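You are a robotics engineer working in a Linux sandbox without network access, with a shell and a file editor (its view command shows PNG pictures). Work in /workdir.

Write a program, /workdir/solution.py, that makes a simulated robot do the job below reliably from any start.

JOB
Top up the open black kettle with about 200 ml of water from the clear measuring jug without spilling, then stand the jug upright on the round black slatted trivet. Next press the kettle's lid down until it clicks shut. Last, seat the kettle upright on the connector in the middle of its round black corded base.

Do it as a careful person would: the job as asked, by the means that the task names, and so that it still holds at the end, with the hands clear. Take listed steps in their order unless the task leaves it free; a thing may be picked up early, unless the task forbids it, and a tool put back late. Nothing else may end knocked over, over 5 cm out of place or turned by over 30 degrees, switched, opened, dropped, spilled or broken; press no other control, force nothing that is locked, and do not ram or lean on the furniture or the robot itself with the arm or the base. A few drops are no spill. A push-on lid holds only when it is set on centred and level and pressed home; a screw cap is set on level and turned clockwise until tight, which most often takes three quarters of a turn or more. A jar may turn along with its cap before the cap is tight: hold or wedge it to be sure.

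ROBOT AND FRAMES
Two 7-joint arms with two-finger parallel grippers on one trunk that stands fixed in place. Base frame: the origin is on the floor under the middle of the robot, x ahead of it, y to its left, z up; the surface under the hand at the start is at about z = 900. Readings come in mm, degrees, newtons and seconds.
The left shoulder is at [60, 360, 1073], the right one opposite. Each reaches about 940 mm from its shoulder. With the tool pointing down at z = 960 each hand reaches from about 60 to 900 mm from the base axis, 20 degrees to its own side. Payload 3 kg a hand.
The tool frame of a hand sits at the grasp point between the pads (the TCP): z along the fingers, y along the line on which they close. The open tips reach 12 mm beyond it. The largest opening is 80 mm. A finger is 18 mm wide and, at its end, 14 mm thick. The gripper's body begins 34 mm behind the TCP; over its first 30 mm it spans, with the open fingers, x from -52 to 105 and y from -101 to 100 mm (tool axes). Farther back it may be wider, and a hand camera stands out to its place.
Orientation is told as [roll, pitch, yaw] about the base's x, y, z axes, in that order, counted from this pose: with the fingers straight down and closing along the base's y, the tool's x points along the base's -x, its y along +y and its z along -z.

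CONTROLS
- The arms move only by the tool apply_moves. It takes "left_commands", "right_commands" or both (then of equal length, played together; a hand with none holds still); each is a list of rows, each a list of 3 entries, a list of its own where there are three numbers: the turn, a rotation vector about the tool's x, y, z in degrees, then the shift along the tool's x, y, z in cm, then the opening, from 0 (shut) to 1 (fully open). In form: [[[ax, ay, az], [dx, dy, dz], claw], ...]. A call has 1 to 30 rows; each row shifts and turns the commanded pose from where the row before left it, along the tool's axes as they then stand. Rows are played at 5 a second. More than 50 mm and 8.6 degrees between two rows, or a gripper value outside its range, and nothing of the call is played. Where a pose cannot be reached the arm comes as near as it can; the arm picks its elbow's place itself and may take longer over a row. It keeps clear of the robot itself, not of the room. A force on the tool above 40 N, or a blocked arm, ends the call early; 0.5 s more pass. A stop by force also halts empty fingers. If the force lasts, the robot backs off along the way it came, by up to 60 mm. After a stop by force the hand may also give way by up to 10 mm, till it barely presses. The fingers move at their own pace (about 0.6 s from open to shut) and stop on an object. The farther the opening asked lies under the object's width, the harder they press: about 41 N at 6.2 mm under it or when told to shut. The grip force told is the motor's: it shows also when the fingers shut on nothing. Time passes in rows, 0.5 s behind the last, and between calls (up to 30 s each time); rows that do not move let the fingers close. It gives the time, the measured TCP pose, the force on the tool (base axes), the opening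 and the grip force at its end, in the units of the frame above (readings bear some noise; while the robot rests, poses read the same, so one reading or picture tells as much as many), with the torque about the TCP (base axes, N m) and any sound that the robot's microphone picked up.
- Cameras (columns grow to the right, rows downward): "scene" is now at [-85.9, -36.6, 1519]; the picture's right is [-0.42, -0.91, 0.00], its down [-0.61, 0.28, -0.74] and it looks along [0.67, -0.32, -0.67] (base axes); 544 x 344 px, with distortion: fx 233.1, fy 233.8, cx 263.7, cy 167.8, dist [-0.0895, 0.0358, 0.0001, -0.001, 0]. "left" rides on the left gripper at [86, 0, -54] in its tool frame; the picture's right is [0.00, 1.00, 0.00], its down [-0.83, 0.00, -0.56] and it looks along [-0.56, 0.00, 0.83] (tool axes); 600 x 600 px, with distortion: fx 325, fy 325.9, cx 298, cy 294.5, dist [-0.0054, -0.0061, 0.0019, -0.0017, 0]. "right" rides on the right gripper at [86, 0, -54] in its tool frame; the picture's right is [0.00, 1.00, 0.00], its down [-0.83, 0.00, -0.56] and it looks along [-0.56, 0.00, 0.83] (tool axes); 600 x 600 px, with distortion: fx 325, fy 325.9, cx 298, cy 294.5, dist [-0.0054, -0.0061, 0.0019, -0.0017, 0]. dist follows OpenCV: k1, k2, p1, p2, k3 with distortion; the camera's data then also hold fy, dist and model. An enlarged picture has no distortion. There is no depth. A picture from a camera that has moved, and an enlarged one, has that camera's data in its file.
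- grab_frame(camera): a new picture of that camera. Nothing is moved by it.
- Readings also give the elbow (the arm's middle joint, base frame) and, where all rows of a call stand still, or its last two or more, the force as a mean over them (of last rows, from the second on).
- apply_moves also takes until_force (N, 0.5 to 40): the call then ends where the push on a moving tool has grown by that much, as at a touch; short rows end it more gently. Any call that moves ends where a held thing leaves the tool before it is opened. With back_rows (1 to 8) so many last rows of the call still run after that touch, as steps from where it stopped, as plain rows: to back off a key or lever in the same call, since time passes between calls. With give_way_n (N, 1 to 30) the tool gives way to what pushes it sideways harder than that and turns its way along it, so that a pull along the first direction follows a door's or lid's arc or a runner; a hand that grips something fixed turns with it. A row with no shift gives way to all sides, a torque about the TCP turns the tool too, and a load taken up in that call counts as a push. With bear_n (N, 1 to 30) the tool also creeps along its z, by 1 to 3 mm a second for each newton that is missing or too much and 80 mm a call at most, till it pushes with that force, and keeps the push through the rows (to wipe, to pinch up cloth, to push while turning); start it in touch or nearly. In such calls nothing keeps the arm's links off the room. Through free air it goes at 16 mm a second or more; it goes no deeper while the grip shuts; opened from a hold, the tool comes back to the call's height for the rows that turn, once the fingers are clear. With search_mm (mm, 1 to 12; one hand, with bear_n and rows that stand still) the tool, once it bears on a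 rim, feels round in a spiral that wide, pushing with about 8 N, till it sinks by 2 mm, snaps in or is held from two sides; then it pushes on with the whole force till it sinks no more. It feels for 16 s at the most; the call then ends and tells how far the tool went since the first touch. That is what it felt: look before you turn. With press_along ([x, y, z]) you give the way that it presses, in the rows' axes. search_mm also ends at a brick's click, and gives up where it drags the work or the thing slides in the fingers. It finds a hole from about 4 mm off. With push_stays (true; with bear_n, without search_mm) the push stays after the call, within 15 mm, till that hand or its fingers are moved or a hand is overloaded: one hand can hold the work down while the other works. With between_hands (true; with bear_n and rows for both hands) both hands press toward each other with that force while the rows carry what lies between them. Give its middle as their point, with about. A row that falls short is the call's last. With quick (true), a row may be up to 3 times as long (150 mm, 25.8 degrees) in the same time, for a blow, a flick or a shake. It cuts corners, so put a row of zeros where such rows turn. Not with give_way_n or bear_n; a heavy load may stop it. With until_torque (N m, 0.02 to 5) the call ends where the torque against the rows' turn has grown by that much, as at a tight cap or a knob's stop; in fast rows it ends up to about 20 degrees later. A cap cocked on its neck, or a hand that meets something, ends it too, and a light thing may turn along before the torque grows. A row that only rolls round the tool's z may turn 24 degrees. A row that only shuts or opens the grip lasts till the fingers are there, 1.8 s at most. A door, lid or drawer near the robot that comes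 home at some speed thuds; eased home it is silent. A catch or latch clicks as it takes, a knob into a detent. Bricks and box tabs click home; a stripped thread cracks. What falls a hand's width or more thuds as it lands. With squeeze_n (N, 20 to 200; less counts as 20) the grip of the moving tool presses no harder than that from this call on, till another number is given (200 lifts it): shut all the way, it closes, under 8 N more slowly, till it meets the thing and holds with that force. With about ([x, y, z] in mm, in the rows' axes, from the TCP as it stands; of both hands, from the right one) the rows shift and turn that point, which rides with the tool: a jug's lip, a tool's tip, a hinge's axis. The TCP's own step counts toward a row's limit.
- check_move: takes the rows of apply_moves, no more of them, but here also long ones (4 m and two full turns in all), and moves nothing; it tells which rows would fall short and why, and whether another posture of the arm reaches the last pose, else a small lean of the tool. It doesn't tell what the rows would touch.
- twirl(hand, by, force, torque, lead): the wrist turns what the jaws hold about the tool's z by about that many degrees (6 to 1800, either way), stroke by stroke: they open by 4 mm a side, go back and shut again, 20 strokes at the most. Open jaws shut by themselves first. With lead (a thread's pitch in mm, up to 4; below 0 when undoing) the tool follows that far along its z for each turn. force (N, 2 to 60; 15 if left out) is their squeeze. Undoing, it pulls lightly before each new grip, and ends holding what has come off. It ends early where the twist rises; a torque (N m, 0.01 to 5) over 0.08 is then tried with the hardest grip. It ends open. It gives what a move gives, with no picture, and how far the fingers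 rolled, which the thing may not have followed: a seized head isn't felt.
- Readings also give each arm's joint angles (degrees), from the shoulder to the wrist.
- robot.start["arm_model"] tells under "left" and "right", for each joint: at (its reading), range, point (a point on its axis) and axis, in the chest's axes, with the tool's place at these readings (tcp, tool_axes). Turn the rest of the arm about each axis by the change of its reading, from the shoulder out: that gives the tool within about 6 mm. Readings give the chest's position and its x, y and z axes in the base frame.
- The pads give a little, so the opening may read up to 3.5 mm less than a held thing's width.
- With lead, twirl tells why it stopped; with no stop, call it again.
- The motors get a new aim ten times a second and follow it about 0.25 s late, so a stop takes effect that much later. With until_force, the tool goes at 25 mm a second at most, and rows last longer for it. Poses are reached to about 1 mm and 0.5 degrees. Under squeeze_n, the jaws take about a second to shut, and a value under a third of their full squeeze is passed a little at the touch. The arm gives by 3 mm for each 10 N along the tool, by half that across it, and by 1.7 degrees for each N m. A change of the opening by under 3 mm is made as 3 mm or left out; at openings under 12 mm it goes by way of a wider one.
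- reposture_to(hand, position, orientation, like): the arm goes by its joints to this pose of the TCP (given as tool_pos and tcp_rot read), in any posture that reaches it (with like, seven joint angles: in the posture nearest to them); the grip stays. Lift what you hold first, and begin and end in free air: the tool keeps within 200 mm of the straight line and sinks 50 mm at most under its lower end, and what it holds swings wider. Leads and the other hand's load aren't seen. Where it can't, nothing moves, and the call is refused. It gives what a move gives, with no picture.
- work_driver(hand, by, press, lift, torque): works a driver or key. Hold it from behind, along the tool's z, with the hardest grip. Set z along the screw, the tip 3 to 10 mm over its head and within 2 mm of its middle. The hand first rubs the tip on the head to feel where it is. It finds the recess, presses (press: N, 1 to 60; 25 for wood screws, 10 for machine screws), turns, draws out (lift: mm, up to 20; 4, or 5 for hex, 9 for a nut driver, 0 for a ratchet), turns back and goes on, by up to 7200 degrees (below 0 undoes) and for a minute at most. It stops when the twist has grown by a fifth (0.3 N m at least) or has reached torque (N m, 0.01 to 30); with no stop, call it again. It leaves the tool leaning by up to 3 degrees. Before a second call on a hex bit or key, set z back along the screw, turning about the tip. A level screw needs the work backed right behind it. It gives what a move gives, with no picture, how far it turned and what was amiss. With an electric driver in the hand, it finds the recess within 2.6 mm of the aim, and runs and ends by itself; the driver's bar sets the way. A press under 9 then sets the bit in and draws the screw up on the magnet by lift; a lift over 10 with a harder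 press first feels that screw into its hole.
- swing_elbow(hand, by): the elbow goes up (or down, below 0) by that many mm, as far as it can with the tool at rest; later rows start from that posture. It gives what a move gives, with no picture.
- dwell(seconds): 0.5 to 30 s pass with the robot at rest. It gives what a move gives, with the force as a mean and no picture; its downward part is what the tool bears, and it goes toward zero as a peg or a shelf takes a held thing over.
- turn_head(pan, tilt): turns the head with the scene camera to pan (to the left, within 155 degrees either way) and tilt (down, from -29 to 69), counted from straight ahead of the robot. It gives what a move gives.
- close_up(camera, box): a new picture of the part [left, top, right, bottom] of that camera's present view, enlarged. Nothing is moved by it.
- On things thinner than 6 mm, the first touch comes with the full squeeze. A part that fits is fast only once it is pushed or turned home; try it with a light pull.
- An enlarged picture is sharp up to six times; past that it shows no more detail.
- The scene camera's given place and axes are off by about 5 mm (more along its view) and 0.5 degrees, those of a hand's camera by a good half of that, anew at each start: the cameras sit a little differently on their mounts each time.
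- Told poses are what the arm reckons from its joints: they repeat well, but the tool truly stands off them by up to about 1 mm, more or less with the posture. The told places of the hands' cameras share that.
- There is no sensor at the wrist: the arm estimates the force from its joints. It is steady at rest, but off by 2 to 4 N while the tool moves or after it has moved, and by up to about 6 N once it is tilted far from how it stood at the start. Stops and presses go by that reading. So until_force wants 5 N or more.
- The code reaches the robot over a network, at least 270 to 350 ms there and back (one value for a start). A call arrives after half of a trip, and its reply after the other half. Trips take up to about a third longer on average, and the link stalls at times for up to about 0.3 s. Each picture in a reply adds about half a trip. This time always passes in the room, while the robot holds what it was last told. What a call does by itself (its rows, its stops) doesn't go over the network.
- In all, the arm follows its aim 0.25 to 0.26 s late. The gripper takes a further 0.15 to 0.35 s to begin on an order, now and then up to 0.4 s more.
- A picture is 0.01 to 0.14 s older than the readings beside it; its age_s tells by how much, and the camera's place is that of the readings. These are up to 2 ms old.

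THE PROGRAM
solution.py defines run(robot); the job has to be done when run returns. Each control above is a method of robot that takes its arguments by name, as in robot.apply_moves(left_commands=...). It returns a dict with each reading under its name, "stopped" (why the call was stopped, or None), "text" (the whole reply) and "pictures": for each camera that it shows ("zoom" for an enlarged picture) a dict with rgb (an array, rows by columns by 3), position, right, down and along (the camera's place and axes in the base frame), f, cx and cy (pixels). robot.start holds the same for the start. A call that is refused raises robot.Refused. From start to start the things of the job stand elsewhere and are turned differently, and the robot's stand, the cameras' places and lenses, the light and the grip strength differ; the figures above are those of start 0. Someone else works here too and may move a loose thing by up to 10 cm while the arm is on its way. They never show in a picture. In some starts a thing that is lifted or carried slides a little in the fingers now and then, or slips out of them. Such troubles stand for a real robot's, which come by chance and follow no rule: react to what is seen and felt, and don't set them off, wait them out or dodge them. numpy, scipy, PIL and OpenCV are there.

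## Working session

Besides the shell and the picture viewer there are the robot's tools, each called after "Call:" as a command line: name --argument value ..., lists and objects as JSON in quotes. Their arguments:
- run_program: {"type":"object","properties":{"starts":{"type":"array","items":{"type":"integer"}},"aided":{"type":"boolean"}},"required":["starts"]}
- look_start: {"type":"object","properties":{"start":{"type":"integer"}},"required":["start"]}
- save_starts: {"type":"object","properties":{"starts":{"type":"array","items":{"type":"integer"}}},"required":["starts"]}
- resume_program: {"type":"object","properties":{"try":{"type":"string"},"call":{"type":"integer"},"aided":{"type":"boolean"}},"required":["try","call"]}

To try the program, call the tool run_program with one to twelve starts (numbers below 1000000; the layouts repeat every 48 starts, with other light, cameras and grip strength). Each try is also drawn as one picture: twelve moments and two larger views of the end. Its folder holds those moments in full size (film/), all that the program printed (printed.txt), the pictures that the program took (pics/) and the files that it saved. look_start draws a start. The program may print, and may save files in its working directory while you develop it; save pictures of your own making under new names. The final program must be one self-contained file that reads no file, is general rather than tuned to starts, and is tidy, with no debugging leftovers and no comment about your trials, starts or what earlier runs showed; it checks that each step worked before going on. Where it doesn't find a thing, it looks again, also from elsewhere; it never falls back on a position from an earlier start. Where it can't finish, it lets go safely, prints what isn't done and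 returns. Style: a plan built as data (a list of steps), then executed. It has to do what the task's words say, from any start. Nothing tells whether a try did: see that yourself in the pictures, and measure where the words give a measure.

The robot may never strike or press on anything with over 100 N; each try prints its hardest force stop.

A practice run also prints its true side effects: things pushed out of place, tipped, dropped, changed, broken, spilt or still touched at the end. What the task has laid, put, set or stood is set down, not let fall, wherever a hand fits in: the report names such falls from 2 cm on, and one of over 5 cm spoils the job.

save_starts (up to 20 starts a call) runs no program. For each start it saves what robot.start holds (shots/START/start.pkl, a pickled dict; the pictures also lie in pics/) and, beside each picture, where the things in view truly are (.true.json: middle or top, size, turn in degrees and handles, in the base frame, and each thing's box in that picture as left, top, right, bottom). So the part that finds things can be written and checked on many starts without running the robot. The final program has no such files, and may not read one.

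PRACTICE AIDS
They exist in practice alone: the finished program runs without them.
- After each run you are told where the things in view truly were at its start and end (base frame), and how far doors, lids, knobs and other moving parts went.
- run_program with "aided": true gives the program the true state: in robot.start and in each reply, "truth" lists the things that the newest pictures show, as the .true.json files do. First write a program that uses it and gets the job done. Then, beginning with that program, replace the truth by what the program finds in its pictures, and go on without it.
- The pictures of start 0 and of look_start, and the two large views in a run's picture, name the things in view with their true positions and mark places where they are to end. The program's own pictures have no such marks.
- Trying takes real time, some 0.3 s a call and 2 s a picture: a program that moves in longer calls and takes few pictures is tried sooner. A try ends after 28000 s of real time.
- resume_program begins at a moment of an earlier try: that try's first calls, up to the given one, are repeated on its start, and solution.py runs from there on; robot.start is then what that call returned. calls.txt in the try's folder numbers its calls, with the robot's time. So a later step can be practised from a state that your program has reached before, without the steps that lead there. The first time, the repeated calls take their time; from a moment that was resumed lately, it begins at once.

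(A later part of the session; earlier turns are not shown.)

```bash
cd /workdir && cat src/a_geom.py src/b_arm.py src/c_things.py
```

```text
"""Top up the kettle from the jug, stand the jug on the trivet, shut the lid, seat the kettle.

Lengths are in mm, angles in degrees, volumes in ml. A pose is a 4x4 matrix in the base frame.
A place is (x, y, z, yaw, tilt): a thing's own x points to its handle, and tilt lowers its spout.
"""
import itertools
import math
from collections import namedtuple

import cv2
import numpy as np
from scipy.spatial.distance import cdist
from scipy.spatial.transform import Rotation

COUNTER = 900.0
UP = np.array([0.0, 0.0, 1.0])
TOOL_DOWN = np.diag([-1.0, 1.0, -1.0])


class Trouble(Exception):
    """A step did not work out."""


# ---------------------------------------------------------------- geometry

def unit(v):
    return np.asarray(v, float) / np.linalg.norm(v, axis=-1, keepdims=True)


def wrap(angle):
    return (angle + 180.0) % 360.0 - 180.0


def heading(angle):
    a = np.radians(angle)
    return np.stack([np.cos(a), np.sin(a), 0 * a], -1)


def bearing(v):
    return math.degrees(math.atan2(v[1], v[0]))


def about(axis, angle):
    """Rotation matrices about the x, y or z axis (0, 1, 2), for one angle or an array of them."""
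    a = np.radians(angle)
    i, j = (axis + 1) % 3, (axis + 2) % 3
    r = np.zeros(np.shape(a) + (3, 3))
    r[..., axis, axis] = 1
    r[..., i, i] = r[..., j, j] = np.cos(a)
    r[..., j, i] = np.sin(a)
    r[..., i, j] = -r[..., j, i]
    return r


def pose(position, rotation=np.eye(3)):
    t = np.zeros(np.broadcast_shapes(np.shape(position)[:-1], rotation.shape[:-2]) + (4, 4))
    t[..., :3, :3], t[..., :3, 3], t[..., 3, 3] = rotation, position, 1
    return t


def pose_at(place):
    place = np.asarray(place, float)
    return pose(place[..., :3], about(2, place[..., 3]) @ about(1, -place[..., 4]))


def place_of(t):
    return np.r_[t[:3, 3], bearing(t[:3, 0]), math.degrees(math.asin(t[2, 0]))]


def moved(place, by):
    return np.r_[place[:3] + by, place[3:]]


def carry(t, points):
    """Points given in the frame t, in the frame that t is given in."""
    return points @ np.swapaxes(t[..., :3, :3], -1, -2) + t[..., None, :3, 3]


def grid(*axes):
    return np.stack(np.meshgrid(*axes), -1).reshape(-1, len(axes)).astype(float)


def turn_between(a, b):
    return Rotation.from_matrix(a[:3, :3].T @ b[:3, :3]).as_rotvec(degrees=True)


def apart(a, b):
    """How far two poses of a thing differ, at its middle or toward its handle."""
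    points = np.array([[0.0, 0, 0], [80, 0, 0]])
    return np.linalg.norm(carry(a, points) - carry(b, points), axis=1).max()


def lean(t):
    return math.degrees(math.acos(min(1.0, t[2, 2])))


# ---------------------------------------------------------------- the arms
# The model is the right arm's; the left arm is its mirror image.

JOINT_LOW = np.array([-164.0, -99, -164, 6, -164, -33, -209])
JOINT_HIGH = np.array([164.0, 99, 164, 174, 164, 179, 119])
SHOULDER = np.array([60.0, -360, 1073])
UPPER_ARM = np.array([82.5, 0, 316])
FOREARM = np.array([-82.5, 0, 384])
WRIST = np.array([-88.0, 0, 207])
MIRROR = {"right": np.ones(3), "left": np.array([1.0, -1, 1])}
OTHER = {"right": "left", "left": "right"}
CAMERA_MOUNT = pose([86, 0, -54], np.array([[0, -0.8275, -0.5615], [1, 0, 0], [0, -0.5615, 0.8275]]))
# Balls (x, y, z, radius) round the hand, in the tool frame.
HAND_BALLS = np.array([[0, -62, -66, 44], [0, 0, -66, 44], [0, 62, -66, 44], [80, 0, -66, 36],
                       [0, -36, -8, 22], [0, 36, -8, 22]], float)
SHOULDER_BALLS = np.array([[*SHOULDER * side, 130] for side in MIRROR.values()])
NO_BALLS = np.zeros((0, 4))


def mirrored(hand, t):
    m = np.r_[MIRROR[hand], 1]
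    return t * m[:, None] * m


def links(q):
    """The axes of the seven links and the places of elbow, wrist and TCP."""
    axes = [about(2, q[..., 0])]
    for i in range(1, 7):
        axes.append(axes[-1] @ about(1 if i % 2 else 2, q[..., i]))
    elbow = SHOULDER + axes[2] @ UPPER_ARM
    wrist = elbow + axes[3] @ FOREARM
    return axes, elbow, wrist, wrist + axes[5] @ WRIST


def tool_at(hand, q):
    axes, _, _, tcp = links(q)
    return mirrored(hand, pose(tcp, axes[6]))


def step_toward(hand, q, tools):
    """One least-motion step of the joints toward tool poses, as the robot makes it, and the gap it had."""
    tools = mirrored(hand, tools)
    axes, elbow, wrist, tcp = links(q)
    spin = np.stack([axes[i][..., 1 if i % 2 else 2] for i in range(7)], 1)
    arms = tcp[:, None] - np.stack([SHOULDER + 0 * tcp] * 3 + [elbow, wrist, wrist, tcp], 1)
    jacobian = np.concatenate([np.cross(spin, arms) / 1000, spin], 2)
    turn = np.cross(axes[6], tools[..., :3, :3], axis=-2).sum(-1) / 2
    gap = np.concatenate([(tools[..., :3, 3] - tcp) / 1000, turn], 1)
    pull = np.linalg.solve(np.swapaxes(jacobian, 1, 2) @ jacobian + 1e-5 * np.eye(6), gap[..., None])
    return q + np.degrees(jacobian @ pull)[..., 0], 1000 * np.linalg.norm(gap, axis=1)


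def solve(hand, q, tools):
    """Postures at the tool poses, found from the guesses q, and which of them got there."""
    for _ in range(24):
        reached, gap = step_toward(hand, q, tools)
        step = reached - q
        q = q + step * (25 / np.maximum(abs(step).max(1, keepdims=True), 25))
        q = q.clip(JOINT_LOW + 3, JOINT_HIGH - 3)
    return q, (gap < 0.5) & (abs(tool_at(hand, q) - tools)[:, :3, :3].max((1, 2)) < 0.05)


def random_postures(count):
    return np.random.default_rng(0).uniform([-130, -70, -130, 50, -140, 0, -195], [130, 70, 130, 160, 140, 165, 105],
                                            (count, 7))


def balls_in(t, balls):
    centres = carry(t, balls[..., :3])
    return np.concatenate([centres, np.broadcast_to(balls[..., 3:], centres.shape[:-1] + (1,))], -1)


def arm_balls(hand, q):
    """Balls round the links, and the tool pose."""
    axes, elbow, wrist, tcp = links(q)
    upper, lower = SHOULDER + 316 * axes[2][..., 2], wrist - 384 * axes[3][..., 2]
    flange = tcp - 207 * axes[6][..., 2]
    centres = np.stack([(SHOULDER + upper) / 2, (upper + elbow) / 2, elbow, 0.75 * lower + 0.25 * wrist,
                        (lower + wrist) / 2, 0.25 * lower + 0.75 * wrist, wrist, flange,
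                        tcp - 130 * axes[6][..., 2]], -2) * MIRROR[hand]
    radii = np.broadcast_to([70.0, 75, 90, 65, 75, 90, 90, 70, 55], centres.shape[:-1])
    return np.concatenate([centres, radii[..., None]], -1), mirrored(hand, pose(tcp, axes[6]))


def gap_to_posts(balls, posts):
    """Least distance from balls to upright cylinders (x, y, top, radius)."""
    d = balls[..., None, :3] - posts[:, :3]
    side = np.hypot(d[..., 0], d[..., 1]) - posts[:, 3]
    outside = np.hypot(np.maximum(side, 0), np.maximum(d[..., 2], 0))
    return (outside - balls[..., 3:]).min((-1, -2), initial=999)


def gap_to_balls(balls, others):
    d = cdist(balls.reshape(-1, 4)[:, :3], others[:, :3]) - others[:, 3]
    return (d.min(1, initial=999).reshape(balls.shape[:-1]) - balls[..., 3]).min(-1)


def gap_to_blocks(balls, blocks):
    d = np.maximum(blocks[:, 0] - balls[..., None, :3], balls[..., None, :3] - blocks[:, 1])
    return (np.sqrt((np.maximum(d, 0) ** 2).sum(-1)) - balls[..., 3:]).min((-1, -2), initial=999)


class Room:
    """What one arm has to keep clear of: the things as posts by name, fixed blocks, and the other arm's balls."""

    def __init__(self, hand, posts, blocks, other_arm=NO_BALLS):
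        self.hand, self.posts, self.blocks, self.other_arm = hand, posts, blocks, other_arm

    def posts_but(self, *names):
        return np.vstack([NO_BALLS] + [posts for name, posts in self.posts.items() if name not in names])

    def ease(self, q, touching=(), held=None, load=NO_BALLS, bulk=NO_BALLS):
        """How much room postures leave, at the joints' limits and round the arm: under 0 there is none.

        The balls of a load, which has to keep clear of the room, and of a bulk, which the arm has to, are in the tool frame.
        """
        arm, tool = arm_balls(self.hand, q)
        hand = balls_in(tool, np.vstack([HAND_BALLS, load]))
        both = np.concatenate([arm, hand], -2)
        gap = np.minimum.reduce([
            gap_to_posts(arm, self.posts_but(held)) - 10,
            gap_to_posts(hand, self.posts_but(held, *touching)),
            gap_to_blocks(both, self.blocks),
            gap_to_balls(both, self.other_arm) - 20,
            gap_to_balls(hand, SHOULDER_BALLS),
            gap_to_balls(balls_in(np.linalg.inv(tool), arm[..., :6, :]), bulk),
            (arm[..., 2] - arm[..., 3]).min(-1) - COUNTER - 20,
            (hand[..., 2] - hand[..., 3])[..., :len(HAND_BALLS)].min(-1) - COUNTER])
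        joints = np.minimum(q - JOINT_LOW, JOINT_HIGH - q).min(-1) - 3
        return np.minimum.reduce([gap / 2, joints, q[..., 3] - 28])

    def postures(self, tool, touching=(), count=24):
        """A spread of postures that reach a tool pose and have room."""
        q, there = solve(self.hand, random_postures(300), tool)
        q = q[there]
        ease = self.ease(q, touching=touching)
        chosen = []
        for i in np.argsort(-ease):
            if ease[i] > 0 and all(abs(q[i] - other).max() > 9 for other in chosen):
                chosen.append(q[i])
        return chosen[:count]

    def lookouts(self, start, name, outline, distances, slopes, screen):
        """Roomy postures from which the camera sees a thing's outline past the screening balls, the handiest first."""
        distance, slope, turn, roll = grid(distances, slopes, range(0, 360, 20), range(0, 360, 45)).T
        axes = about(2, turn) @ about(1, 90 + slope) @ about(2, roll)
        eyes = outline.mean(0) - distance[:, None] * axes[:, :, 2]
        rays = (eyes[:, None] + np.linspace(0.1, 0.95, 12)[:, None, None, None] * (outline - eyes[:, None])).transpose(1, 2, 0, 3)
        rays = np.insert(rays, 3, 10, -1)
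        hidden = (np.minimum(gap_to_posts(rays, self.posts_but(name)), gap_to_balls(rays, screen)) < 0).mean(1)
        tools = np.tile(pose(eyes, axes @ about(0, -10)) @ np.linalg.inv(CAMERA_MOUNT), (3, 1, 1))
        q, there = solve(self.hand, np.repeat([start, *random_postures(2)], len(eyes), 0), tools)
        q, cost = q[there], np.tile(600 * hidden + 0.5 * distance, 3)[there]
        ease = self.ease(q)
        cost += np.linalg.norm(q - start, axis=1) - 8 * np.minimum(ease, 20)
        return [q[i] for i in np.argsort(cost) if ease[i] > 8]

    def path(self, start, goal):
        """Postures that lead from one posture to another in up to three straight joint moves, or None."""
        ends = np.array([start, goal])
        at_ends = self.ease(ends)

        def free(a, b):
            q = a + np.linspace(0, 1, 30)[:, None, None] * (b - a)
            least = (at_ends - 2 + 0.2 * np.linalg.norm(q[..., None, :] - ends, axis=-1)).min(-1)
            return (self.ease(q) >= np.minimum(least, 8)).all(0)

        if free(start, goal)[0]:
            return [goal]
        spread = random_postures(300)
        around = (spread - spread.mean(0)) * 0.3
        vias = np.vstack([ends.mean(0) + around, start + around / 2, goal + around / 2, spread])
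        firsts, lasts = vias[free(start, vias)], vias[free(vias, goal)]
        i, j = np.unravel_index(np.argsort(cdist(firsts, lasts), None)[:900], (len(firsts), len(lasts)))
        paths = [[firsts[i[k]], lasts[j[k]], goal] for k in np.flatnonzero(free(firsts[i], lasts[j]))] if len(i) else []
        return min(paths, key=lambda path: np.linalg.norm(np.diff([start, *path], axis=0), axis=1).sum(), default=None)


# On a leg the tool rides at `grip` on a frame, for which ways(place) lists the ways on from a place.
# A route's trail holds its start posture and then the postures passed on each leg.
Leg = namedtuple("Leg", "ways grip touching held load bulk price")
Route = namedtuple("Route", "ease cost trail place ways")


def routes(room, starts, first, legs, least=0, slack=0, width=30):
    """Start postures and way points, leg by leg, the roomiest first. Some slack may be given for the first steps."""
    beam = [Route(20.0, 0.0, [q[None]], first, []) for q in starts]
    for leg in legs:
        trials = [(route, np.vstack([route.place, *way])) for route in beam for way in leg.ways(route.place)]
        if not trials:
            return []
        ease, q = np.array([r.ease for r, _ in trials]), np.array([r.trail[-1][-1] for r, _ in trials])
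        points = np.array([way for _, way in trials])
        cost = np.array([r.cost for r, _ in trials]) + leg.price(points[:, -1])
        alive, trail = np.arange(len(trials)), [q.copy()]
        for start, span in zip(points.swapaxes(0, 1), np.diff(points, axis=1).swapaxes(0, 1)):
            steps = np.ceil(np.maximum(np.linalg.norm(span[:, :3], axis=1) / 45, abs(span[:, 3:]).max(1) / 9))
            for i in range(1, int(steps.max()) + 1):
                go = alive[steps[alive] >= i]
                if not len(go):
                    break
                tools = pose_at(start[go] + span[go] * (i / steps[go])[:, None]) @ leg.grip
                reached = step_toward(room.hand, q[go], tools)[0]
                reached, gap = step_toward(room.hand, reached, tools)
                jump = abs(reached - q[go]).max(1)
                slack = max(slack - 3, 0)
                here = room.ease(reached, leg.touching, leg.held, leg.load, leg.bulk) + slack
                ease[go] = np.minimum.reduce([ease[go], here, 40 - gap, 45 - jump])
                cost[go] += jump / 150
                q[go] = reached
                trail.append(q.copy())
                alive = alive[ease[alive] > least]
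        trail = np.array(trail)
        beam = [Route(ease[i], cost[i], trials[i][0].trail + [trail[:, i]], points[i, -1],
                      trials[i][0].ways + [points[i, 1:]]) for i in alive[np.argsort((cost - ease)[alive])[:width]]]
    return beam


def swept_by(hand, postures, load=NO_BALLS):
    """Balls round all that an arm passes through."""
    arm, tool = arm_balls(hand, postures)
    balls = np.concatenate([arm, balls_in(tool, np.vstack([HAND_BALLS, load]))], -2).reshape(-1, 4)
    return balls[np.unique(np.round(balls / [60, 60, 60, 30]), axis=0, return_index=True)[1]]


# ---------------------------------------------------------------- the things and the ways to handle them

JUG_LIP = np.array([-71.0, 0.0, 145.0])
# The water that stays in the jug (second row) at a tilt (first row).
STAYS_IN_JUG = np.array([[44, 48, 52, 56, 60, 64, 68, 72, 76, 80, 84],
                         [539, 474, 403, 333, 268, 209, 157, 110, 69, 35, 10]])
KETTLE_RIM = 196.0
# How high in the trivet and the base a load comes to rest.
SEATS = {"trivet": 18.0, "base": 16.5}
# Upright cylinders (x, y, top, radius) round each thing, in its own frame.
POSTS = {
    "jug": [[0, 0, 145, 62], [-55, 0, 145, 20], [85, 0, 137, 20]],
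    "kettle": [[0, 0, 200, 74], [-62, 0, 198, 20], [112, 0, 190, 28], [56, -97, 30, 18]],
    "open lid": [[58, -42, 296, 16], [58, 0, 316, 24], [58, 42, 296, 16]],
    "trivet": [[0, 0, 18, 90]],
    "base": [[0, 0, 24, 90]],
}
# Balls (x, y, z, radius) round what is carried, in its own frame.
BALLS = {"jug": np.array([[0, 0, 45, 62], [0, 0, 105, 68], [95, 0, 45, 22]], float),
         "kettle": np.array([[0, 0, 50, 76], [0, 0, 145, 76], [120, 0, 60, 25], [56, -97, 22, 20],
                             [60, 0, 292, 24], [58, -38, 268, 20], [58, 38, 268, 20]], float)}
# How far under its resting height a load is lowered at most, unless the hand feels that it is borne.
SETTLING = {"jug": 3, "kettle": 7}
# How far a thing commonly shifts along and turns about its own axes in the fingers.
PLAY = {"jug": [2, 0, 2, 0, 3, 0], "kettle": [1.8, 1, 0, 1.5, 3, 1.5]}
REACH_IN = 60.0
HOVER = 40.0


# Blocks round what stands in the kitchen, and its free worktop, from the hob's near left corner.
KITCHEN = {
    "wall": [(498, -2000, 0), (900, 2000, 2000)],
    "hood": [(38, -900, 720), (498, 5, 2000)],
    "tap": [(20, 915, 0), (270, 1030, 350)],
    "pot": [(120, -340, 0), (440, 5, 140)],
    "bottles": [(440, 0, 0), (498, 130, 270)],
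    "mug": [(390, 175, 0), (480, 262, 100)],
    "bowl": [(295, 310, 0), (460, 460, 85)],
    "carton": [(395, 440, 0), (470, 505, 210)],
    "utensils": [(-290, -360, 0), (60, -195, 35)],
}
WORKTOP = np.array([(-276, -190), (498, 738)])
# Until the hob is found: the counter with all that may stand on it, and wherever the hood may hang.
UNKNOWN_KITCHEN = [[(150, -2000, 0), (2000, 2000, 1220)], [(520, -2000, 1620), (2000, -330, 3000)]]
MAST = np.array([(-220, -110, 0), (-10, 110, 1650)])


def room_posts(things, lid_open):
    lid = {"kettle": POSTS["open lid"]} if lid_open else {}
    return {name: balls_in(t, np.array(POSTS[name] + lid.get(name, []), float)) for name, t in things.items()}


def room_blocks(hob):
    return np.array([MAST, *(UNKNOWN_KITCHEN if hob is None else np.array(list(KITCHEN.values())) + hob)])


def pinch_grip(x, z, pitch, turned):
    """The tool across a handle, leaning away from the body, with its camera over the body or turned outward."""
    return pose([x, 0, z], about(1, pitch) @ TOOL_DOWN @ about(2, 180 * turned))


def side_grip(x, z, angle):
    """The tool level, one finger under a handle's top bar and one over it, with the camera outward."""
    along, outward = -heading(angle), heading(angle - 90 * np.sign(angle))
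    return pose([x, 0, z], np.column_stack([outward, np.cross(along, outward), along]))


def swivelled(grip, angle):
    """A pinch grip after the thing has sagged between the pads."""
    return pose(grip[:3, 3], about(1, angle) @ grip[:3, :3])


POURING_GRIPS = [pinch_grip(77, 129, pitch, False) for pitch in (35, 15)]
CARRYING_GRIPS = [side_grip(81, 179, angle) for angle in (-55, 55, -66, 66)]
SLIDING_GRIPS = {
    "jug": [pinch_grip(*place, turned) for place in ((78, 129, 0), (77, 129, 35), (82, 132, -15)) for turned in (False, True)],
    "kettle": CARRYING_GRIPS[:2] + [pinch_grip(*place, True) for place in ((115, 168, 45), (110, 173, 25), (95, 179, 0))],
}
LID_GRIP = pose([0, 0, 0], TOOL_DOWN)
# Where each thing is easy to work with: least x, y, yaw, and the room that it needs behind the counter's edge.
HANDY = {"jug": (380, -280, 15, 110), "kettle": (400, 50, 105, 120)}


def backed(place, grip, distance):
    """The place at which the tool has drawn back along its fingers."""
    return moved(place, -distance * (pose_at(place) @ grip)[:3, 2])


def pouring_place(kettle, yaw, tilt):
    """The tilted jug with its lip over the kettle's mouth, as low as its wall allows and away from the lid."""
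    aside = kettle[:3, :3] @ [-21 * abs(math.sin(math.radians(yaw - place_of(kettle)[3]))), 0, 0]
    out = np.interp(tilt, [0, 35, 48], [70, 35, 19])
    over = np.interp(tilt, [0, 35, 48, 60, 72], [165, 85, 52, 36, 26])
    lip = kettle[:3, 3] + aside + out * heading(yaw) + (KETTLE_RIM + over) * UP
    return np.r_[lip - pose_at([0, 0, 0, yaw, tilt])[:3, :3] @ JUG_LIP, yaw, tilt]


def nearby_turns(start, goal):
    """The goal yaw, reached from the start yaw one way round or the other."""
    short = wrap(goal - start)
    return [start + short] + ([start + short - 360 * np.sign(short)] if abs(short) > 90 else [])


def ways_to_kettle(kettle, place):
    spout = place_of(kettle)[3] + 180
    for offset in range(-90, 91, 15):
        for yaw in nearby_turns(place[3], spout + offset):
            ready = pouring_place(kettle, yaw, 20)
            for z in (ready[2], COUNTER + 280, COUNTER + 350):
                yield [np.r_[place[:2], z, place[3:]], np.r_[ready[:2], z, ready[3:]], ready]


def ways_over(spot, place):
    """Ways up, across and down to a spot, where the jug may face anywhere."""
    for turn in range(-180, 181, 20):
        for z in (max(place[2], spot[2]), COUNTER + 200, COUNTER + 350):
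            yield [np.r_[place[:2], z, place[3:]], np.r_[spot[:2], z, place[3] + turn, 0], np.r_[spot, place[3] + turn, 0]]


def ways_across(spot, place):
    """Low ways to a spot, where the kettle may face anywhere."""
    for turn in range(-240, 241, 12):
        goal = np.r_[spot, place[3] + turn, 0]
        for way, turned in ((0.5, 0.5), (0.3, 0.8), (0.7, 0.3)):
            yield [place + (goal - place) * [way, way, 1, turned, 1], goal]


def handy_place(name, hob):
    x, y, yaw, margin = HANDY[name]
    return np.array([max(x, hob[0] + WORKTOP[0, 0] + margin), y, COUNTER, yaw, 0])


def awkwardness(name, hob, places):
    off = places - handy_place(name, hob)
    turn = np.maximum(abs(wrap(off[..., 3])) - {"jug": 50, "kettle": 12}[name], 0)
    return np.maximum(np.linalg.norm(off[..., :2], axis=-1) - 40, 0) / 12 + turn / 4


def ways_to_handy(name, hob, place):
    handy = handy_place(name, hob)
    spots = [handy[:2] + by for by in ((0, 0), (0, 70), (0, -70), (60, 0))] + [(handy[:2] + place[:2]) / 2, place[:2]]
    for spot in spots:
        for turn in range(-240, 241, 20):
            yield [np.r_[spot, place[2], place[3] + turn, 0]]


def leg(ways, grip, held=None, touching=(), loaded=True, price=lambda places: 0):
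    bulk = balls_in(np.linalg.inv(grip), BALLS[held]) if held else NO_BALLS
    return Leg(ways, grip, touching, held, bulk if loaded else NO_BALLS, bulk, price)


def taking_legs(name, grip, lift):
    return [leg(lambda p: [[backed(p, grip, -REACH_IN)]], grip, touching=[name]),
            leg(lambda p: [[moved(p, lift * UP)]], grip, name, loaded=False)]


def leaving_leg(name, grip, drop):
    leaving = leg(lambda p: [[moved(p, -drop * UP), backed(moved(p, -drop * UP), grip, REACH_IN)]], grip, name, loaded=False)
    return leaving._replace(bulk=np.vstack([leaving.bulk, leaving.bulk + [0, 0, REACH_IN, 0]]))


def sliding_legs(name, grip, ways, price=lambda places: 0):
    return [leg(ways, grip, name, price=price), leaving_leg(name, grip, 0)]


def placing_legs(name, spot, grip, under=()):
    ways = ways_over if name == "jug" else ways_across
    return [leg(lambda p: ways(spot + HOVER * UP, p), grip, name, under), leaving_leg(name, grip, HOVER)]


def seat_on(things, name):
    return things[name] @ pose(SEATS[name] * UP)


def trivet_legs(things, grip):
    return placing_legs("jug", seat_on(things, "trivet")[:3, 3], grip, ["trivet"])


def seating_legs(things, grip):
    return placing_legs("kettle", seat_on(things, "base")[:3, 3], grip, ["base"])


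def gauging_legs(things, grip):
    """Back over the bare counter where the jug stood, and on to the trivet."""
    return placing_legs("jug", things["jug"][:3, 3], swivelled(grip, 4))[:1] + trivet_legs(things, swivelled(grip, 7))


def pouring_legs(things, grip):
    kettle = things["kettle"]
    return [leg(lambda p: ways_to_kettle(kettle, p), grip, "jug"),
            leg(lambda p: [[pouring_place(kettle, p[3], tilt) for tilt in (35, 48, 60, 79, 48, 20)]], swivelled(grip, 4),
                "jug", loaded=False),
            *gauging_legs(things, swivelled(grip, 4))]


def lid_legs(kettle):
    """Down behind the open lid, forward over the mouth to swing it down, down on its knob, and up."""
    def through(*points):
        return leg(lambda p: [[np.r_[point, p[3:]] for point in carry(kettle, np.array(points, float))]], LID_GRIP,
                   touching=["kettle"])

    return [through((105, 0, 306)), through((60, 0, 306), (25, 0, 300), (-12, 0, 275)),
            through((-12, 0, 226)), through((-12, 0, 310))]
```

```bash
cd /workdir && cat src/d_vision.py src/e_robot.py
```

```text
# ---------------------------------------------------------------- seeing
# Each thing is found by laying the edges of its shape on the edges in the pictures.

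def ring(radius, z, count=40):
    return heading(np.linspace(0, 360, count, endpoint=False)) * np.reshape(radius, (-1, 1)) + z * UP


def spouted_ring(radius, z, spout, count=72):
    off_spout = np.linspace(-180, 180, count, endpoint=False)
    return ring(radius + spout * np.exp(-(off_spout / 17.2) ** 2), z, count)


def turned(profile):
    return np.vstack([ring(radius, z) for radius, z in profile])


def box(low, high):
    return np.array([[x, y, z] for x in (low[0], high[0]) for y in (low[1], high[1]) for z in (low[2], high[2])], float)


def tube(points, radius):
    ball = np.vstack([ring(radius * math.cos(a), radius * math.sin(a), 12) for a in np.linspace(-1.3, 1.3, 7)])
    return [np.vstack([ball + a, ball + b]) for a, b in zip(points, points[1:])]


def jug_bore(z):
    return 47.5 + 0.069 * z


def jug_scale():
    """Points on the jug's red scale: its lines, and the figures beside the long ones."""
    marks = [(120.2, 70), (107, 102), (93.5, 79), (79.3, 102), (64.8, 79), (49.7, 102)]
    return np.vstack([heading(-np.arange(first, 111.5, 2.0)) * (jug_bore(z) + 2.2) + z * UP for z, first in marks])


def lid_frame(angle):
    return pose([63, 0, 198], about(1, angle))


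def kettle_solids(lid_angle):
    handle = [(62, 179), (100, 179), (120, 163), (125, 120), (126, 65), (113, 46), (80, 36)]
    lid = [turned([(52, -8), (59, 0), (36, 5)]).clip([-42.5, -60, -60], 60) + [-62, 0, 0],
           turned([(12.3, 18), (12.3, 21.5), (8, 26)]) + [-75, 0, 0]]
    return ([turned([(76.5, 0), (78.8, 5), (69.6, 100), (57.5, 196)]),
             np.vstack([spouted_ring(57.5, 196, 18.5)[32:41], [-62, 0, 157]]),
             carry(pose_at([0, 0, 0, -60, 0]), box((97, -12, 20), (125.5, 12, 24)))]
            + tube(np.insert(handle, 1, 0, axis=1), 11.4) + [carry(lid_frame(lid_angle), part) for part in lid])


def both_fingers(parts, width):
    return [(np.array(part, float) + [0, width / 2, 0]) * [1, side, 1] for part in parts for side in (1, -1)]


def hand_solids(width):
    fingers = [box((-10, -1, -10), (10, 16, 12.5)),
               np.vstack([box((-11, 5, -14), (10, 18, -6)), box((-13, 4, -40), (13, 30, -24))])]
    return both_fingers(fingers, width) + [box((-34, -60, -60), (24, 60, -34))]


# The borders on a finger, in the tool frame with the pad's face at y = 0.
FINGER_BORDERS = [[(8.0, 2.0, 10.4), (8.1, 13.0, 10.6)], [(8.4, 9.6, 9.5), (8.5, 9.6, -4.0)],
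                  [(8.6, 14.5, 9.0), (8.9, 14.4, -4.5)], [(6.4, 8.8, -4.9), (-8.6, 8.6, -5.1)],
                  [(-9.4, 7.5, -4.9), (-9.0, 1.5, -5.0)], [(8.5, 16.6, -6.1), (10.6, 24.2, -21.0)],
                  [(-10.0, 9.0, -6.2), (-10.6, 16.9, -20.5)], [(9.4, 12.2, -22.9), (-7.6, 11.7, -23.2)]]
# A shape has dark solids, seen by their outline; thin lines, dark or light; or borders of any contrast.
# It may bear red marks.
SHAPES = {
    "jug": {"lines": [np.vstack([spouted_ring(58.75, 144.5, 12)] * 2)[:73]], "marks": [jug_scale()]},
    "open kettle": {"solids": kettle_solids(82)},
    "shut kettle": {"solids": kettle_solids(0)},
    "trivet": {"solids": [turned([(88, 11), (90, 14.5), (88, 18)])]},
    "base": {"solids": [turned([(88, 2), (90, 5), (90, 22)])]},
    "hob": {"solids": [box((0, -580, 2), (470, 0, 4))]},
}
# How far a standing thing may be from a first guess, along and about its own axes. The base may lie on its cord.
LEEWAY = {"jug": [20, 20, 0, 0, 0, 3], "kettle": [20, 20, 0, 0, 0, 20], "trivet": [20, 20, 0, 0, 0, 0],
          "base": [20, 20, 4, 3, 3, 0], "hob": [20, 20, 0, 0, 0, 0]}


def shape_in(t, shape):
    return {kind: [carry(t, part) for part in parts] for kind, parts in shape.items()}


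class View:
    """A picture, the camera's true pose, and a mask of the parts that are not to be trusted."""

    def __init__(self, picture, mount=np.eye(4)):
        axes = np.column_stack([picture["right"], picture["down"], picture["along"]])
        self.told = pose(picture["position"], Rotation.from_matrix(axes).as_matrix())
        self.pose = self.told @ mount
        self.focal = np.array([picture["f"], picture.get("fy", picture["f"])])
        self.centre = np.array([picture["cx"], picture["cy"]])
        self.lens = picture.get("dist", np.zeros(5))
        self.rgb = cv2.GaussianBlur(picture["rgb"].astype(np.float32), (0, 0), 0.6)
        self.light = self.rgb.max(2)
        self.red = cv2.GaussianBlur(np.log((self.rgb[..., 0] + 15) / (self.rgb[..., 1] + 15)), (0, 0), 1)
        self.clear = np.ones(self.light.shape, np.uint8)

    def project(self, points):
        p = (points - self.pose[:3, 3]) @ self.pose[:3, :3]
        xy = (p[..., :2] / np.maximum(p[..., 2:], 5)).clip(-1.6, 1.6)
        x, y, r2 = xy[..., :1], xy[..., 1:], (xy ** 2).sum(-1, keepdims=True)
        k1, k2, p1, p2 = self.lens[:4]
        bent = xy * (1 + k1 * r2 + k2 * r2 ** 2 + 2 * p1 * y + 2 * p2 * x) + r2 * [p2, p1]
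        return self.centre + self.focal * bent

    def draw(self, mask, points, value):
        if ((points - self.pose[:3, 3]) @ self.pose[:3, 2]).max() > 20:
            cv2.fillConvexPoly(mask, cv2.convexHull(np.round(self.project(points)).astype(np.int32)), value)

    def hide(self, solids):
        for points in solids:
            self.draw(self.clear, points, 0)

    def hide_balls(self, balls):
        self.hide([tube([ball[:3]] * 2, 1.08 * ball[3])[0] for ball in balls
                   if (ball[:3] - self.pose[:3, 3]) @ self.pose[:3, 2] > ball[3] / 2])

    def sample(self, image, pixels):
        flat = pixels.reshape(-1, pixels.shape[-2], 2).astype(np.float32)
        values = np.vstack([cv2.remap(image, part, None, cv2.INTER_LINEAR)
                            for part in np.array_split(flat, len(flat) // 30000 + 1)])
        return values.reshape(pixels.shape[:-1] + image.shape[2:])

    def sees(self, pixels, normals):
        return (self.sample(self.clear, pixels + 3 * normals) > 0) & (self.sample(self.clear, pixels - 3 * normals) > 0)


def spread_along(points, pixels, spacing):
    """Points at an even spacing along a line as it is pictured, and its normals there."""
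    steps = np.diff(pixels, axis=0)
    ends = np.r_[0, np.cumsum(np.linalg.norm(steps, axis=1) + 1e-9)]
    at = np.arange(spacing / 2, ends[-1], spacing)
    i = np.searchsorted(ends, at) - 1
    share = ((at - ends[i]) / (ends[i + 1] - ends[i]))[:, None]
    return points[i] + share * (points[i + 1] - points[i]), unit(steps[i])[:, ::-1] * [1, -1]


def edges(shape, t, view, spacing=4.0):
    """Points of a shape that show as edges in a view, in its own frame, and their outward normals in the picture."""
    found = [spread_along(line, view.project(carry(t, line)), spacing)
             for kind in ("lines", "borders", "rims") for line in shape.get(kind, [])]
    covered = np.zeros(view.light.shape, np.uint8)
    for solid in shape.get("solids", []):
        view.draw(covered, carry(t, solid), 1)
    for solid in shape.get("solids", []):
        pixels = view.project(carry(t, solid))
        hull = cv2.convexHull(pixels.astype(np.float32), returnPoints=False)[:, 0]
        hull = np.r_[hull, hull[0]]
        points, normals = spread_along(solid[hull], pixels[hull], spacing * max(1, pixels_per_mm(view, carry(t, solid)) / 1.5))
        if len(points):
            outside = view.sample(covered, view.project(carry(t, points)) + 3 * normals) == 0
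            found.append((points[outside], normals[outside]))
    return tuple(np.vstack(part) for part in zip((np.zeros((0, 3)), np.zeros((0, 2))), *found))


def contrast(shape, view, pixels, normals, gap):
    """How much the picture looks like the shape's kind of edge at these pixels, from 0 to 1, and in grey levels."""
    inner, outer = (view.sample(view.light, pixels + side * gap * normals) for side in (-1, 1))
    change = abs(outer - inner) if "borders" in shape else outer - inner
    if "lines" in shape:
        line = sum(view.sample(view.light, pixels + side * gap * normals) for side in (-0.3, 0, 0.3)) / 3
        change = np.maximum(np.minimum(inner, outer) - line, 0.6 * (line - np.maximum(inner, outer)))
    return np.maximum(change, 0) / (np.maximum(inner, outer) + 25), change


def pixels_per_mm(view, points):
    return view.focal[0] / np.median(np.linalg.norm(points - view.pose[:3, 3], axis=-1))


def matches(shape, t, view, reach):
    """Edge points of the shape, their normals, the nearest edges found in the picture, and how clear these are."""
    points, normals = edges(shape, t, view)
    pixels = view.project(carry(t, points))
    seen = view.sees(pixels, normals) if len(points) else np.zeros(0, bool)
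    points, normals, pixels = points[seen], normals[seen], pixels[seen]
    if not len(points):
        return points, normals, pixels, np.zeros(0)
    offsets = np.arange(-reach, reach + 0.1, 0.25)
    probes = pixels[:, None] + offsets[:, None] * normals[:, None]
    gap = max(2.2, 2.6 * pixels_per_mm(view, carry(t, points))) if "lines" in shape else 1.2
    strength, change = contrast(shape, view, probes, normals[:, None], gap)
    peak = np.zeros(change.shape, bool)
    peak[:, 1:-1] = (change[:, 1:-1] >= change[:, :-2]) & (change[:, 1:-1] > change[:, 2:])
    worth = peak * np.minimum(strength, 0.35) * (1 - 0.5 * (offsets / reach) ** 2)
    best, row = worth.argmax(1), np.arange(len(points))
    return points, normals, probes[row, best], np.clip(peak[row, best] * strength[row, best] / 0.12 - 0.3, 0, 1)


def nudged(t, change):
    return t @ pose(change[..., :3], Rotation.from_rotvec(change[..., 3:], degrees=True).as_matrix())


def refine(shape, guess, views, leeway, reaches=(9, 7, 5, 4, 3, 3)):
    """The pose that lays the shape's edges best on the pictures, the share of them that fit, and their count.

    leeway says how far the pose may be from the guess, along and about the thing's own axes.
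    """
    change, leeway = np.zeros(6), np.maximum(leeway, 1e-4)
    for reach in reaches:
        pairs = [(view, *matches(shape, nudged(guess, change), view, reach)) for view in views]
        clearness = np.concatenate([pair[4] for pair in pairs])

        def misses(c):
            return np.concatenate([((view.project(carry(nudged(guess, c), points)) - found) * normals).sum(1)
                                   for view, points, normals, found, _ in pairs])

        for _ in range(3):
            miss = misses(change)
            slope = np.column_stack([(misses(change + 0.05 * e) - miss) / 0.05 for e in np.eye(6)])
            weight = 0.3 * clearness / (1 + (miss / (0.25 * reach)) ** 2)
            change -= np.linalg.solve(slope.T * weight @ slope + np.diag(leeway ** -2.0),
                                      slope.T * weight @ miss + change / leeway ** 2)
    fitting = (clearness > 0.3) & (abs(misses(change)) < 2)
    return nudged(guess, change), fitting.sum() / max(len(fitting), 1), len(fitting)


def likeness(shape, t, nearby, views):
    """A rough score for each of many poses near t."""
    score, total = np.zeros(len(nearby)), 10
    for view in views:
        points, normals = edges(shape, t, view, 8)
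        if len(points):
            scale = pixels_per_mm(view, carry(t, points))
            pixels = view.project(carry(nearby, points))
            if "lines" in shape:
                gap = max(2.4, 2.6 * scale)
                strength = np.max([contrast(shape, view, pixels + side * gap * normals, normals, gap)[0]
                                   for side in (-0.6, 0, 0.6)], 0).clip(0, 0.25)
            else:
                strength = contrast(shape, view, pixels, normals, np.clip(6 * scale, 4, 12))[0].clip(0, 0.6)
            seen = view.sees(pixels, normals)
            score, total = score + (strength * seen).sum(1), total + (0.25 + 0.75 * seen).sum(1)
    return score / total


def marks_on(shape, poses, views):
    """How well a shape's marks, if it has any, show in some poses: from 0 to 1."""
    score = np.zeros(np.shape(poses)[:-2])
    for view, points in itertools.product(views, shape.get("marks", [])):
        under, on, over = (view.sample(view.red, view.project(carry(poses, points + z * UP))) for z in (-6.5, 0, 6.5))
        score += ((on - np.maximum(under, over)) / 0.06).clip(0, 1).mean(-1) / len(views)
    return score


def search(shape, leeway, views, low, high, z):
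    """Fits (pose, share, count) of an upright shape between two corners of the counter, the likeliest first."""
    step = 5 if "lines" in shape else 10
    near = pose(grid(*[np.arange(-40, 40, step) + step / 2] * 2, [0]))
    found, yaws = [], range(0, 360, 20) if leeway[5] >= 20 else [0]
    for x, y, yaw in grid(np.arange(low[0], high[0], 80) + 40, np.arange(low[1], high[1], 80) + 40, yaws):
        t = pose_at([x, y, z, yaw, 0])
        score = likeness(shape, t, near @ t, views)
        found.append((score.max(), near[score.argmax()] @ t))
    chosen = []
    for _, t in sorted(found, key=lambda f: -f[0]):
        if len(chosen) < 8 and all(math.dist(t[:2, 3], c[:2, 3]) > 25 or abs(turn_between(t, c)[2]) > 25 for c in chosen):
            chosen.append(t)
    fits = [settle(shape, leeway, t, views) for t in chosen]
    return sorted(fits, key=merit, reverse=True)


def merit(fit):
    return fit[1] * fit[2] / (fit[2] + 30)


def settle(shape, leeway, guess, views):
    """The best upright fit close to a guess. A marked shape is otherwise almost round, so it may face anywhere."""
    if "marks" in shape:
        guess = refine(shape, guess, views, leeway)[0]
        facings = nudged(guess, grid([0], [0], [0], [0], [0], range(0, 360, 4)))
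        score = [likeness(shape, t, t[None], views)[0] for t in facings] + 0.1 * marks_on(shape, facings, views)
        guess = facings[score.argmax()]
    elif leeway[5]:
        nearby = nudged(guess, grid([-3, 0, 3], [-3, 0, 3], [0], [0], [0], np.arange(-12, 13, 3)))
        guess = nearby[likeness(shape, guess, nearby, views).argmax()]
    offsets = grid([0, -6, 6], [0, -6, 6], [0], [0], [0], [0])[:9 if leeway[2] else 1]
    return max((refine(shape, t, views, leeway) for t in nudged(guess, offsets)), key=merit)


def in_hand(shape, play, taken, grip, tool, views):
    """The pose and share of a held thing's fit. Since it was taken it may have sagged, and seldom slid, within its play."""
    pivot = pose(taken[:3, 3])
    shape = shape_in(np.linalg.inv(pivot), shape)
    first, last = (tool @ np.linalg.inv(g) @ pivot for g in (taken, grip))
    spans = [np.arange(-14, 15, 2) if leeway >= 2 else np.arange(-10, 11, 4) if leeway > 1 else [0] for leeway in play]
    sags = np.arange(-33, 12, 1.0)
    tried = [(0.0, last[None])] + [(0.02, nudged(t, grid([0], [0], [0], [0], sags, [0]))) for t in (first, last)]
    tried += [(0.1, nudged(first, grid(*spans[:4], some, spans[5]))) for some in np.array_split(sags, 5)]
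    fits = []
    for doubt, poses in tried:
        guess = poses[(likeness(shape, last, poses, views) + 0.3 * marks_on(shape, poses, views)).argmax()]
        t, share, _ = refine(shape, guess, views, np.maximum(play, [1, 1, 1, 0.4, 0.4, 0.4]), (10, 7, 5, 4, 3))
        change = np.r_[(np.linalg.inv(guess) @ t)[:3, 3], turn_between(guess, t)] * np.sign(play)
        fits.append((share + marks_on(shape, t, views) - doubt, nudged(guess, change) @ np.linalg.inv(pivot), share))
    return max(fits, key=lambda fit: fit[0])[1:]


def stripes_on(t, views):
    """How strongly a dark disc is striped."""
    across = np.arange(-46, 46.1, 2)
    points = carry(t, grid(across, across, [18]))
    stripes = []
    for view in views:
        pixels = view.project(points)
        if view.sample(view.clear, pixels).mean() > 0.9:
            patch = view.sample(view.light, pixels).reshape(len(across), -1)
            stripes.append(abs(patch - cv2.GaussianBlur(patch, (0, 0), 4)).mean() / np.median(view.light))
    return max(stripes, default=0)


def water_edge(jug, view, levels):
    """How well the water's edge shows at each of some levels on the jug's axis."""
    around = heading(np.arange(0, 360, 3))
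    depth = levels[:, None] - jug_bore(levels)[:, None] * (around @ jug[2, :3]) / jug[2, 2]
    pixels = view.project(carry(jug, (jug_bore(depth) + 0.2)[..., None] * around + depth[..., None] * UP))
    normals = unit(pixels - pixels.mean(1, keepdims=True))
    inner, outer = (np.log(view.sample(view.rgb, pixels + side * 1.5 * normals) + 10) for side in (-1, 1))
    darker = outer - inner
    return (darker[..., 0].clip(0, 0.25) + 2 * (darker[..., 0] - darker[..., 2]).clip(-0.05, 0.08)).mean(1)


def water_in(jug, view, least, most):
    """The volume within bounds that suits a view of the jug best, and how clearly it shows."""
    levels = np.arange(4, 100, 0.25)
    volumes = math.pi * (levels - 3.5) * jug_bore((levels + 3.5) / 2) ** 2 / 1000
    score = water_edge(jug, view, levels) * (volumes > least) * (volumes < most)
    return volumes[score.argmax()], score.max()


def true_mount(pictures, width):
    """Where a hand's camera really sits, from where it is told to, judged by the fingers in its pictures."""
    shape = shape_in(np.linalg.inv(CAMERA_MOUNT), {"borders": both_fingers(FINGER_BORDERS, width)})
    views = [View({**picture, "position": np.zeros(3), "right": [1, 0, 0], "down": [0, 1, 0], "along": UP})
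             for picture in pictures]
    shifts = grid(*[np.arange(-11, 11.1, 0.8)] * 2, np.arange(-15, 15.1, 1.5))[:, None]
    points, normals = edges(shape, np.eye(4), views[0], 8)
    score = np.min([contrast(shape, view, view.project(points + shifts), normals, 2.5)[0] for view in views], 0)
    guess = pose(shifts[np.minimum(score, 0.3).sum(1).argmax(), 0])
    return np.linalg.inv(refine(shape, guess, views, [5, 5, 5, 0.3, 0.3, 0.3], (4, 3, 3, 2.5))[0])


# ---------------------------------------------------------------- the robot

class Body:
    """The robot's moves, each checked for having come about."""

    def __init__(self, robot):
        self.robot, self.reply = robot, robot.start
        self.claw = {"left": 1.0, "right": 1.0}

    def call(self, name, **arguments):
        try:
            reply = getattr(self.robot, name)(**arguments)
        except self.robot.Refused as refusal:
            raise Trouble(f"{name} was refused: {refusal}")
        if "left_tool_pos" in reply:
            self.reply = reply
        return reply

    def joints(self, hand):
        return np.array(self.reply[hand + "_joint angles"], float)

    def tool(self, hand):
        turn = Rotation.from_euler("xyz", self.reply[hand + "_tcp_rot"], degrees=True).as_matrix()
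        return pose(self.reply[hand + "_tool_pos"], turn @ TOOL_DOWN)

    def width(self, hand):
        return self.reply[hand + "_grip_width"]

    def grips(self, hand):
        return self.claw[hand] == 0 and 4 < self.width(hand) < 32

    def play(self, hand, tools, **options):
        """Plays one row for each tool pose. Returns whether a touch that was asked for ended it."""
        chain = np.array([self.tool(hand), *tools])
        rows = [[turn_between(np.eye(4), d).tolist(), (d[:3, 3] / 10).tolist(), self.claw[hand]]
                for d in np.linalg.inv(chain[:-1]) @ chain[1:]]
        for i in range(0, len(rows), 30):
            reply = self.call("apply_moves", **{hand + "_commands": rows[i:i + 30]}, **options)
            if "out of reach" in reply["text"]:
                raise Trouble(f"the {hand} hand fell short")
            if reply["stopped"]:
                if "until_force" in options and "asked" in reply["text"]:
                    return True
                raise Trouble(f"the {hand} hand was stopped: {reply['stopped']}")
        return False

    def follow(self, hand, grip, places, speed=25.0, **options):
        """Takes the frame that the tool rides on through places, at up to `speed` mm a row."""
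        start = self.tool(hand) @ np.linalg.inv(grip)
        points = np.vstack([place_of(start), places])
        points[0, 3] = points[1, 3] + wrap(points[0, 3] - points[1, 3])
        fine = np.vstack([points[:1]] + [np.linspace(a, b, 25)[1:] for a, b in zip(points, points[1:])])
        tools = pose_at(fine) @ grip
        shifts = np.linalg.norm(np.diff(tools[:, :3, 3], axis=0), axis=1)
        turns = np.linalg.norm(np.diff(fine[:, 3:], axis=0), axis=1)
        along = np.r_[0, np.cumsum(np.maximum(shifts, 5.5 * turns) + 1e-9)]
        roll = turn_between(pose_at(points[0]), start)
        count = math.ceil(max(along[-1], 5.5 * np.linalg.norm(roll)) / speed) + 2
        calls = math.ceil(count / 28)
        count = math.ceil(count / calls) + 2
        pace = np.minimum(np.minimum(np.arange(1, count + 1), np.arange(count, 0, -1)), 3)
        for k in range(calls):
            share = (k + np.cumsum(pace) / pace.sum()) / calls
            frames = pose_at(np.column_stack([np.interp(share * along[-1], along, c) for c in fine.T]))
            frames[:, :3, :3] = frames[:, :3, :3] @ Rotation.from_rotvec(np.outer(1 - share, roll), True).as_matrix()
            if self.play(hand, frames @ grip, **options):
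                return True
        return False

    def shift(self, hand, by, speed=15.0, **options):
        count = math.ceil(np.linalg.norm(by) / speed)
        return self.play(hand, [pose(by * (i + 1) / count) @ self.tool(hand) for i in range(count)], **options)

    def set_claw(self, hand, opening):
        self.claw[hand] = opening
        self.play(hand, [self.tool(hand)] * 2)

    def take_posture(self, room, *goals):
        """Goes to the first of some postures that there is a way to. Returns whether it got to one."""
        paths = (room.path(self.joints(room.hand), goal) for goal in goals)
        return any(path and all(self.swing(room.hand, q) for q in path) for path in paths)

    def swing(self, hand, goal):
        """Moves the joints straight to a posture, in stretches short enough to keep to that line."""
        start = self.joints(hand)
        for q in np.linspace(start, goal, math.ceil(abs(goal - start).max() / 45 - 0.02) + 1)[1:]:
            tool = tool_at(hand, q)
            angles = Rotation.from_matrix(tool[:3, :3] @ TOOL_DOWN).as_euler("xyz", degrees=True)
            try:
                reply = self.call("reposture_to", hand=hand, position=tool[:3, 3].tolist(), orientation=angles.tolist(),
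                                  like=q.tolist())
            except Trouble:
                return False
            if reply["stopped"]:
                raise Trouble(f"the {hand} arm was stopped: {reply['stopped']}")
            if math.dist(links(self.joints(hand))[1], links(q)[1]) > 80:
                return False
        return True
```

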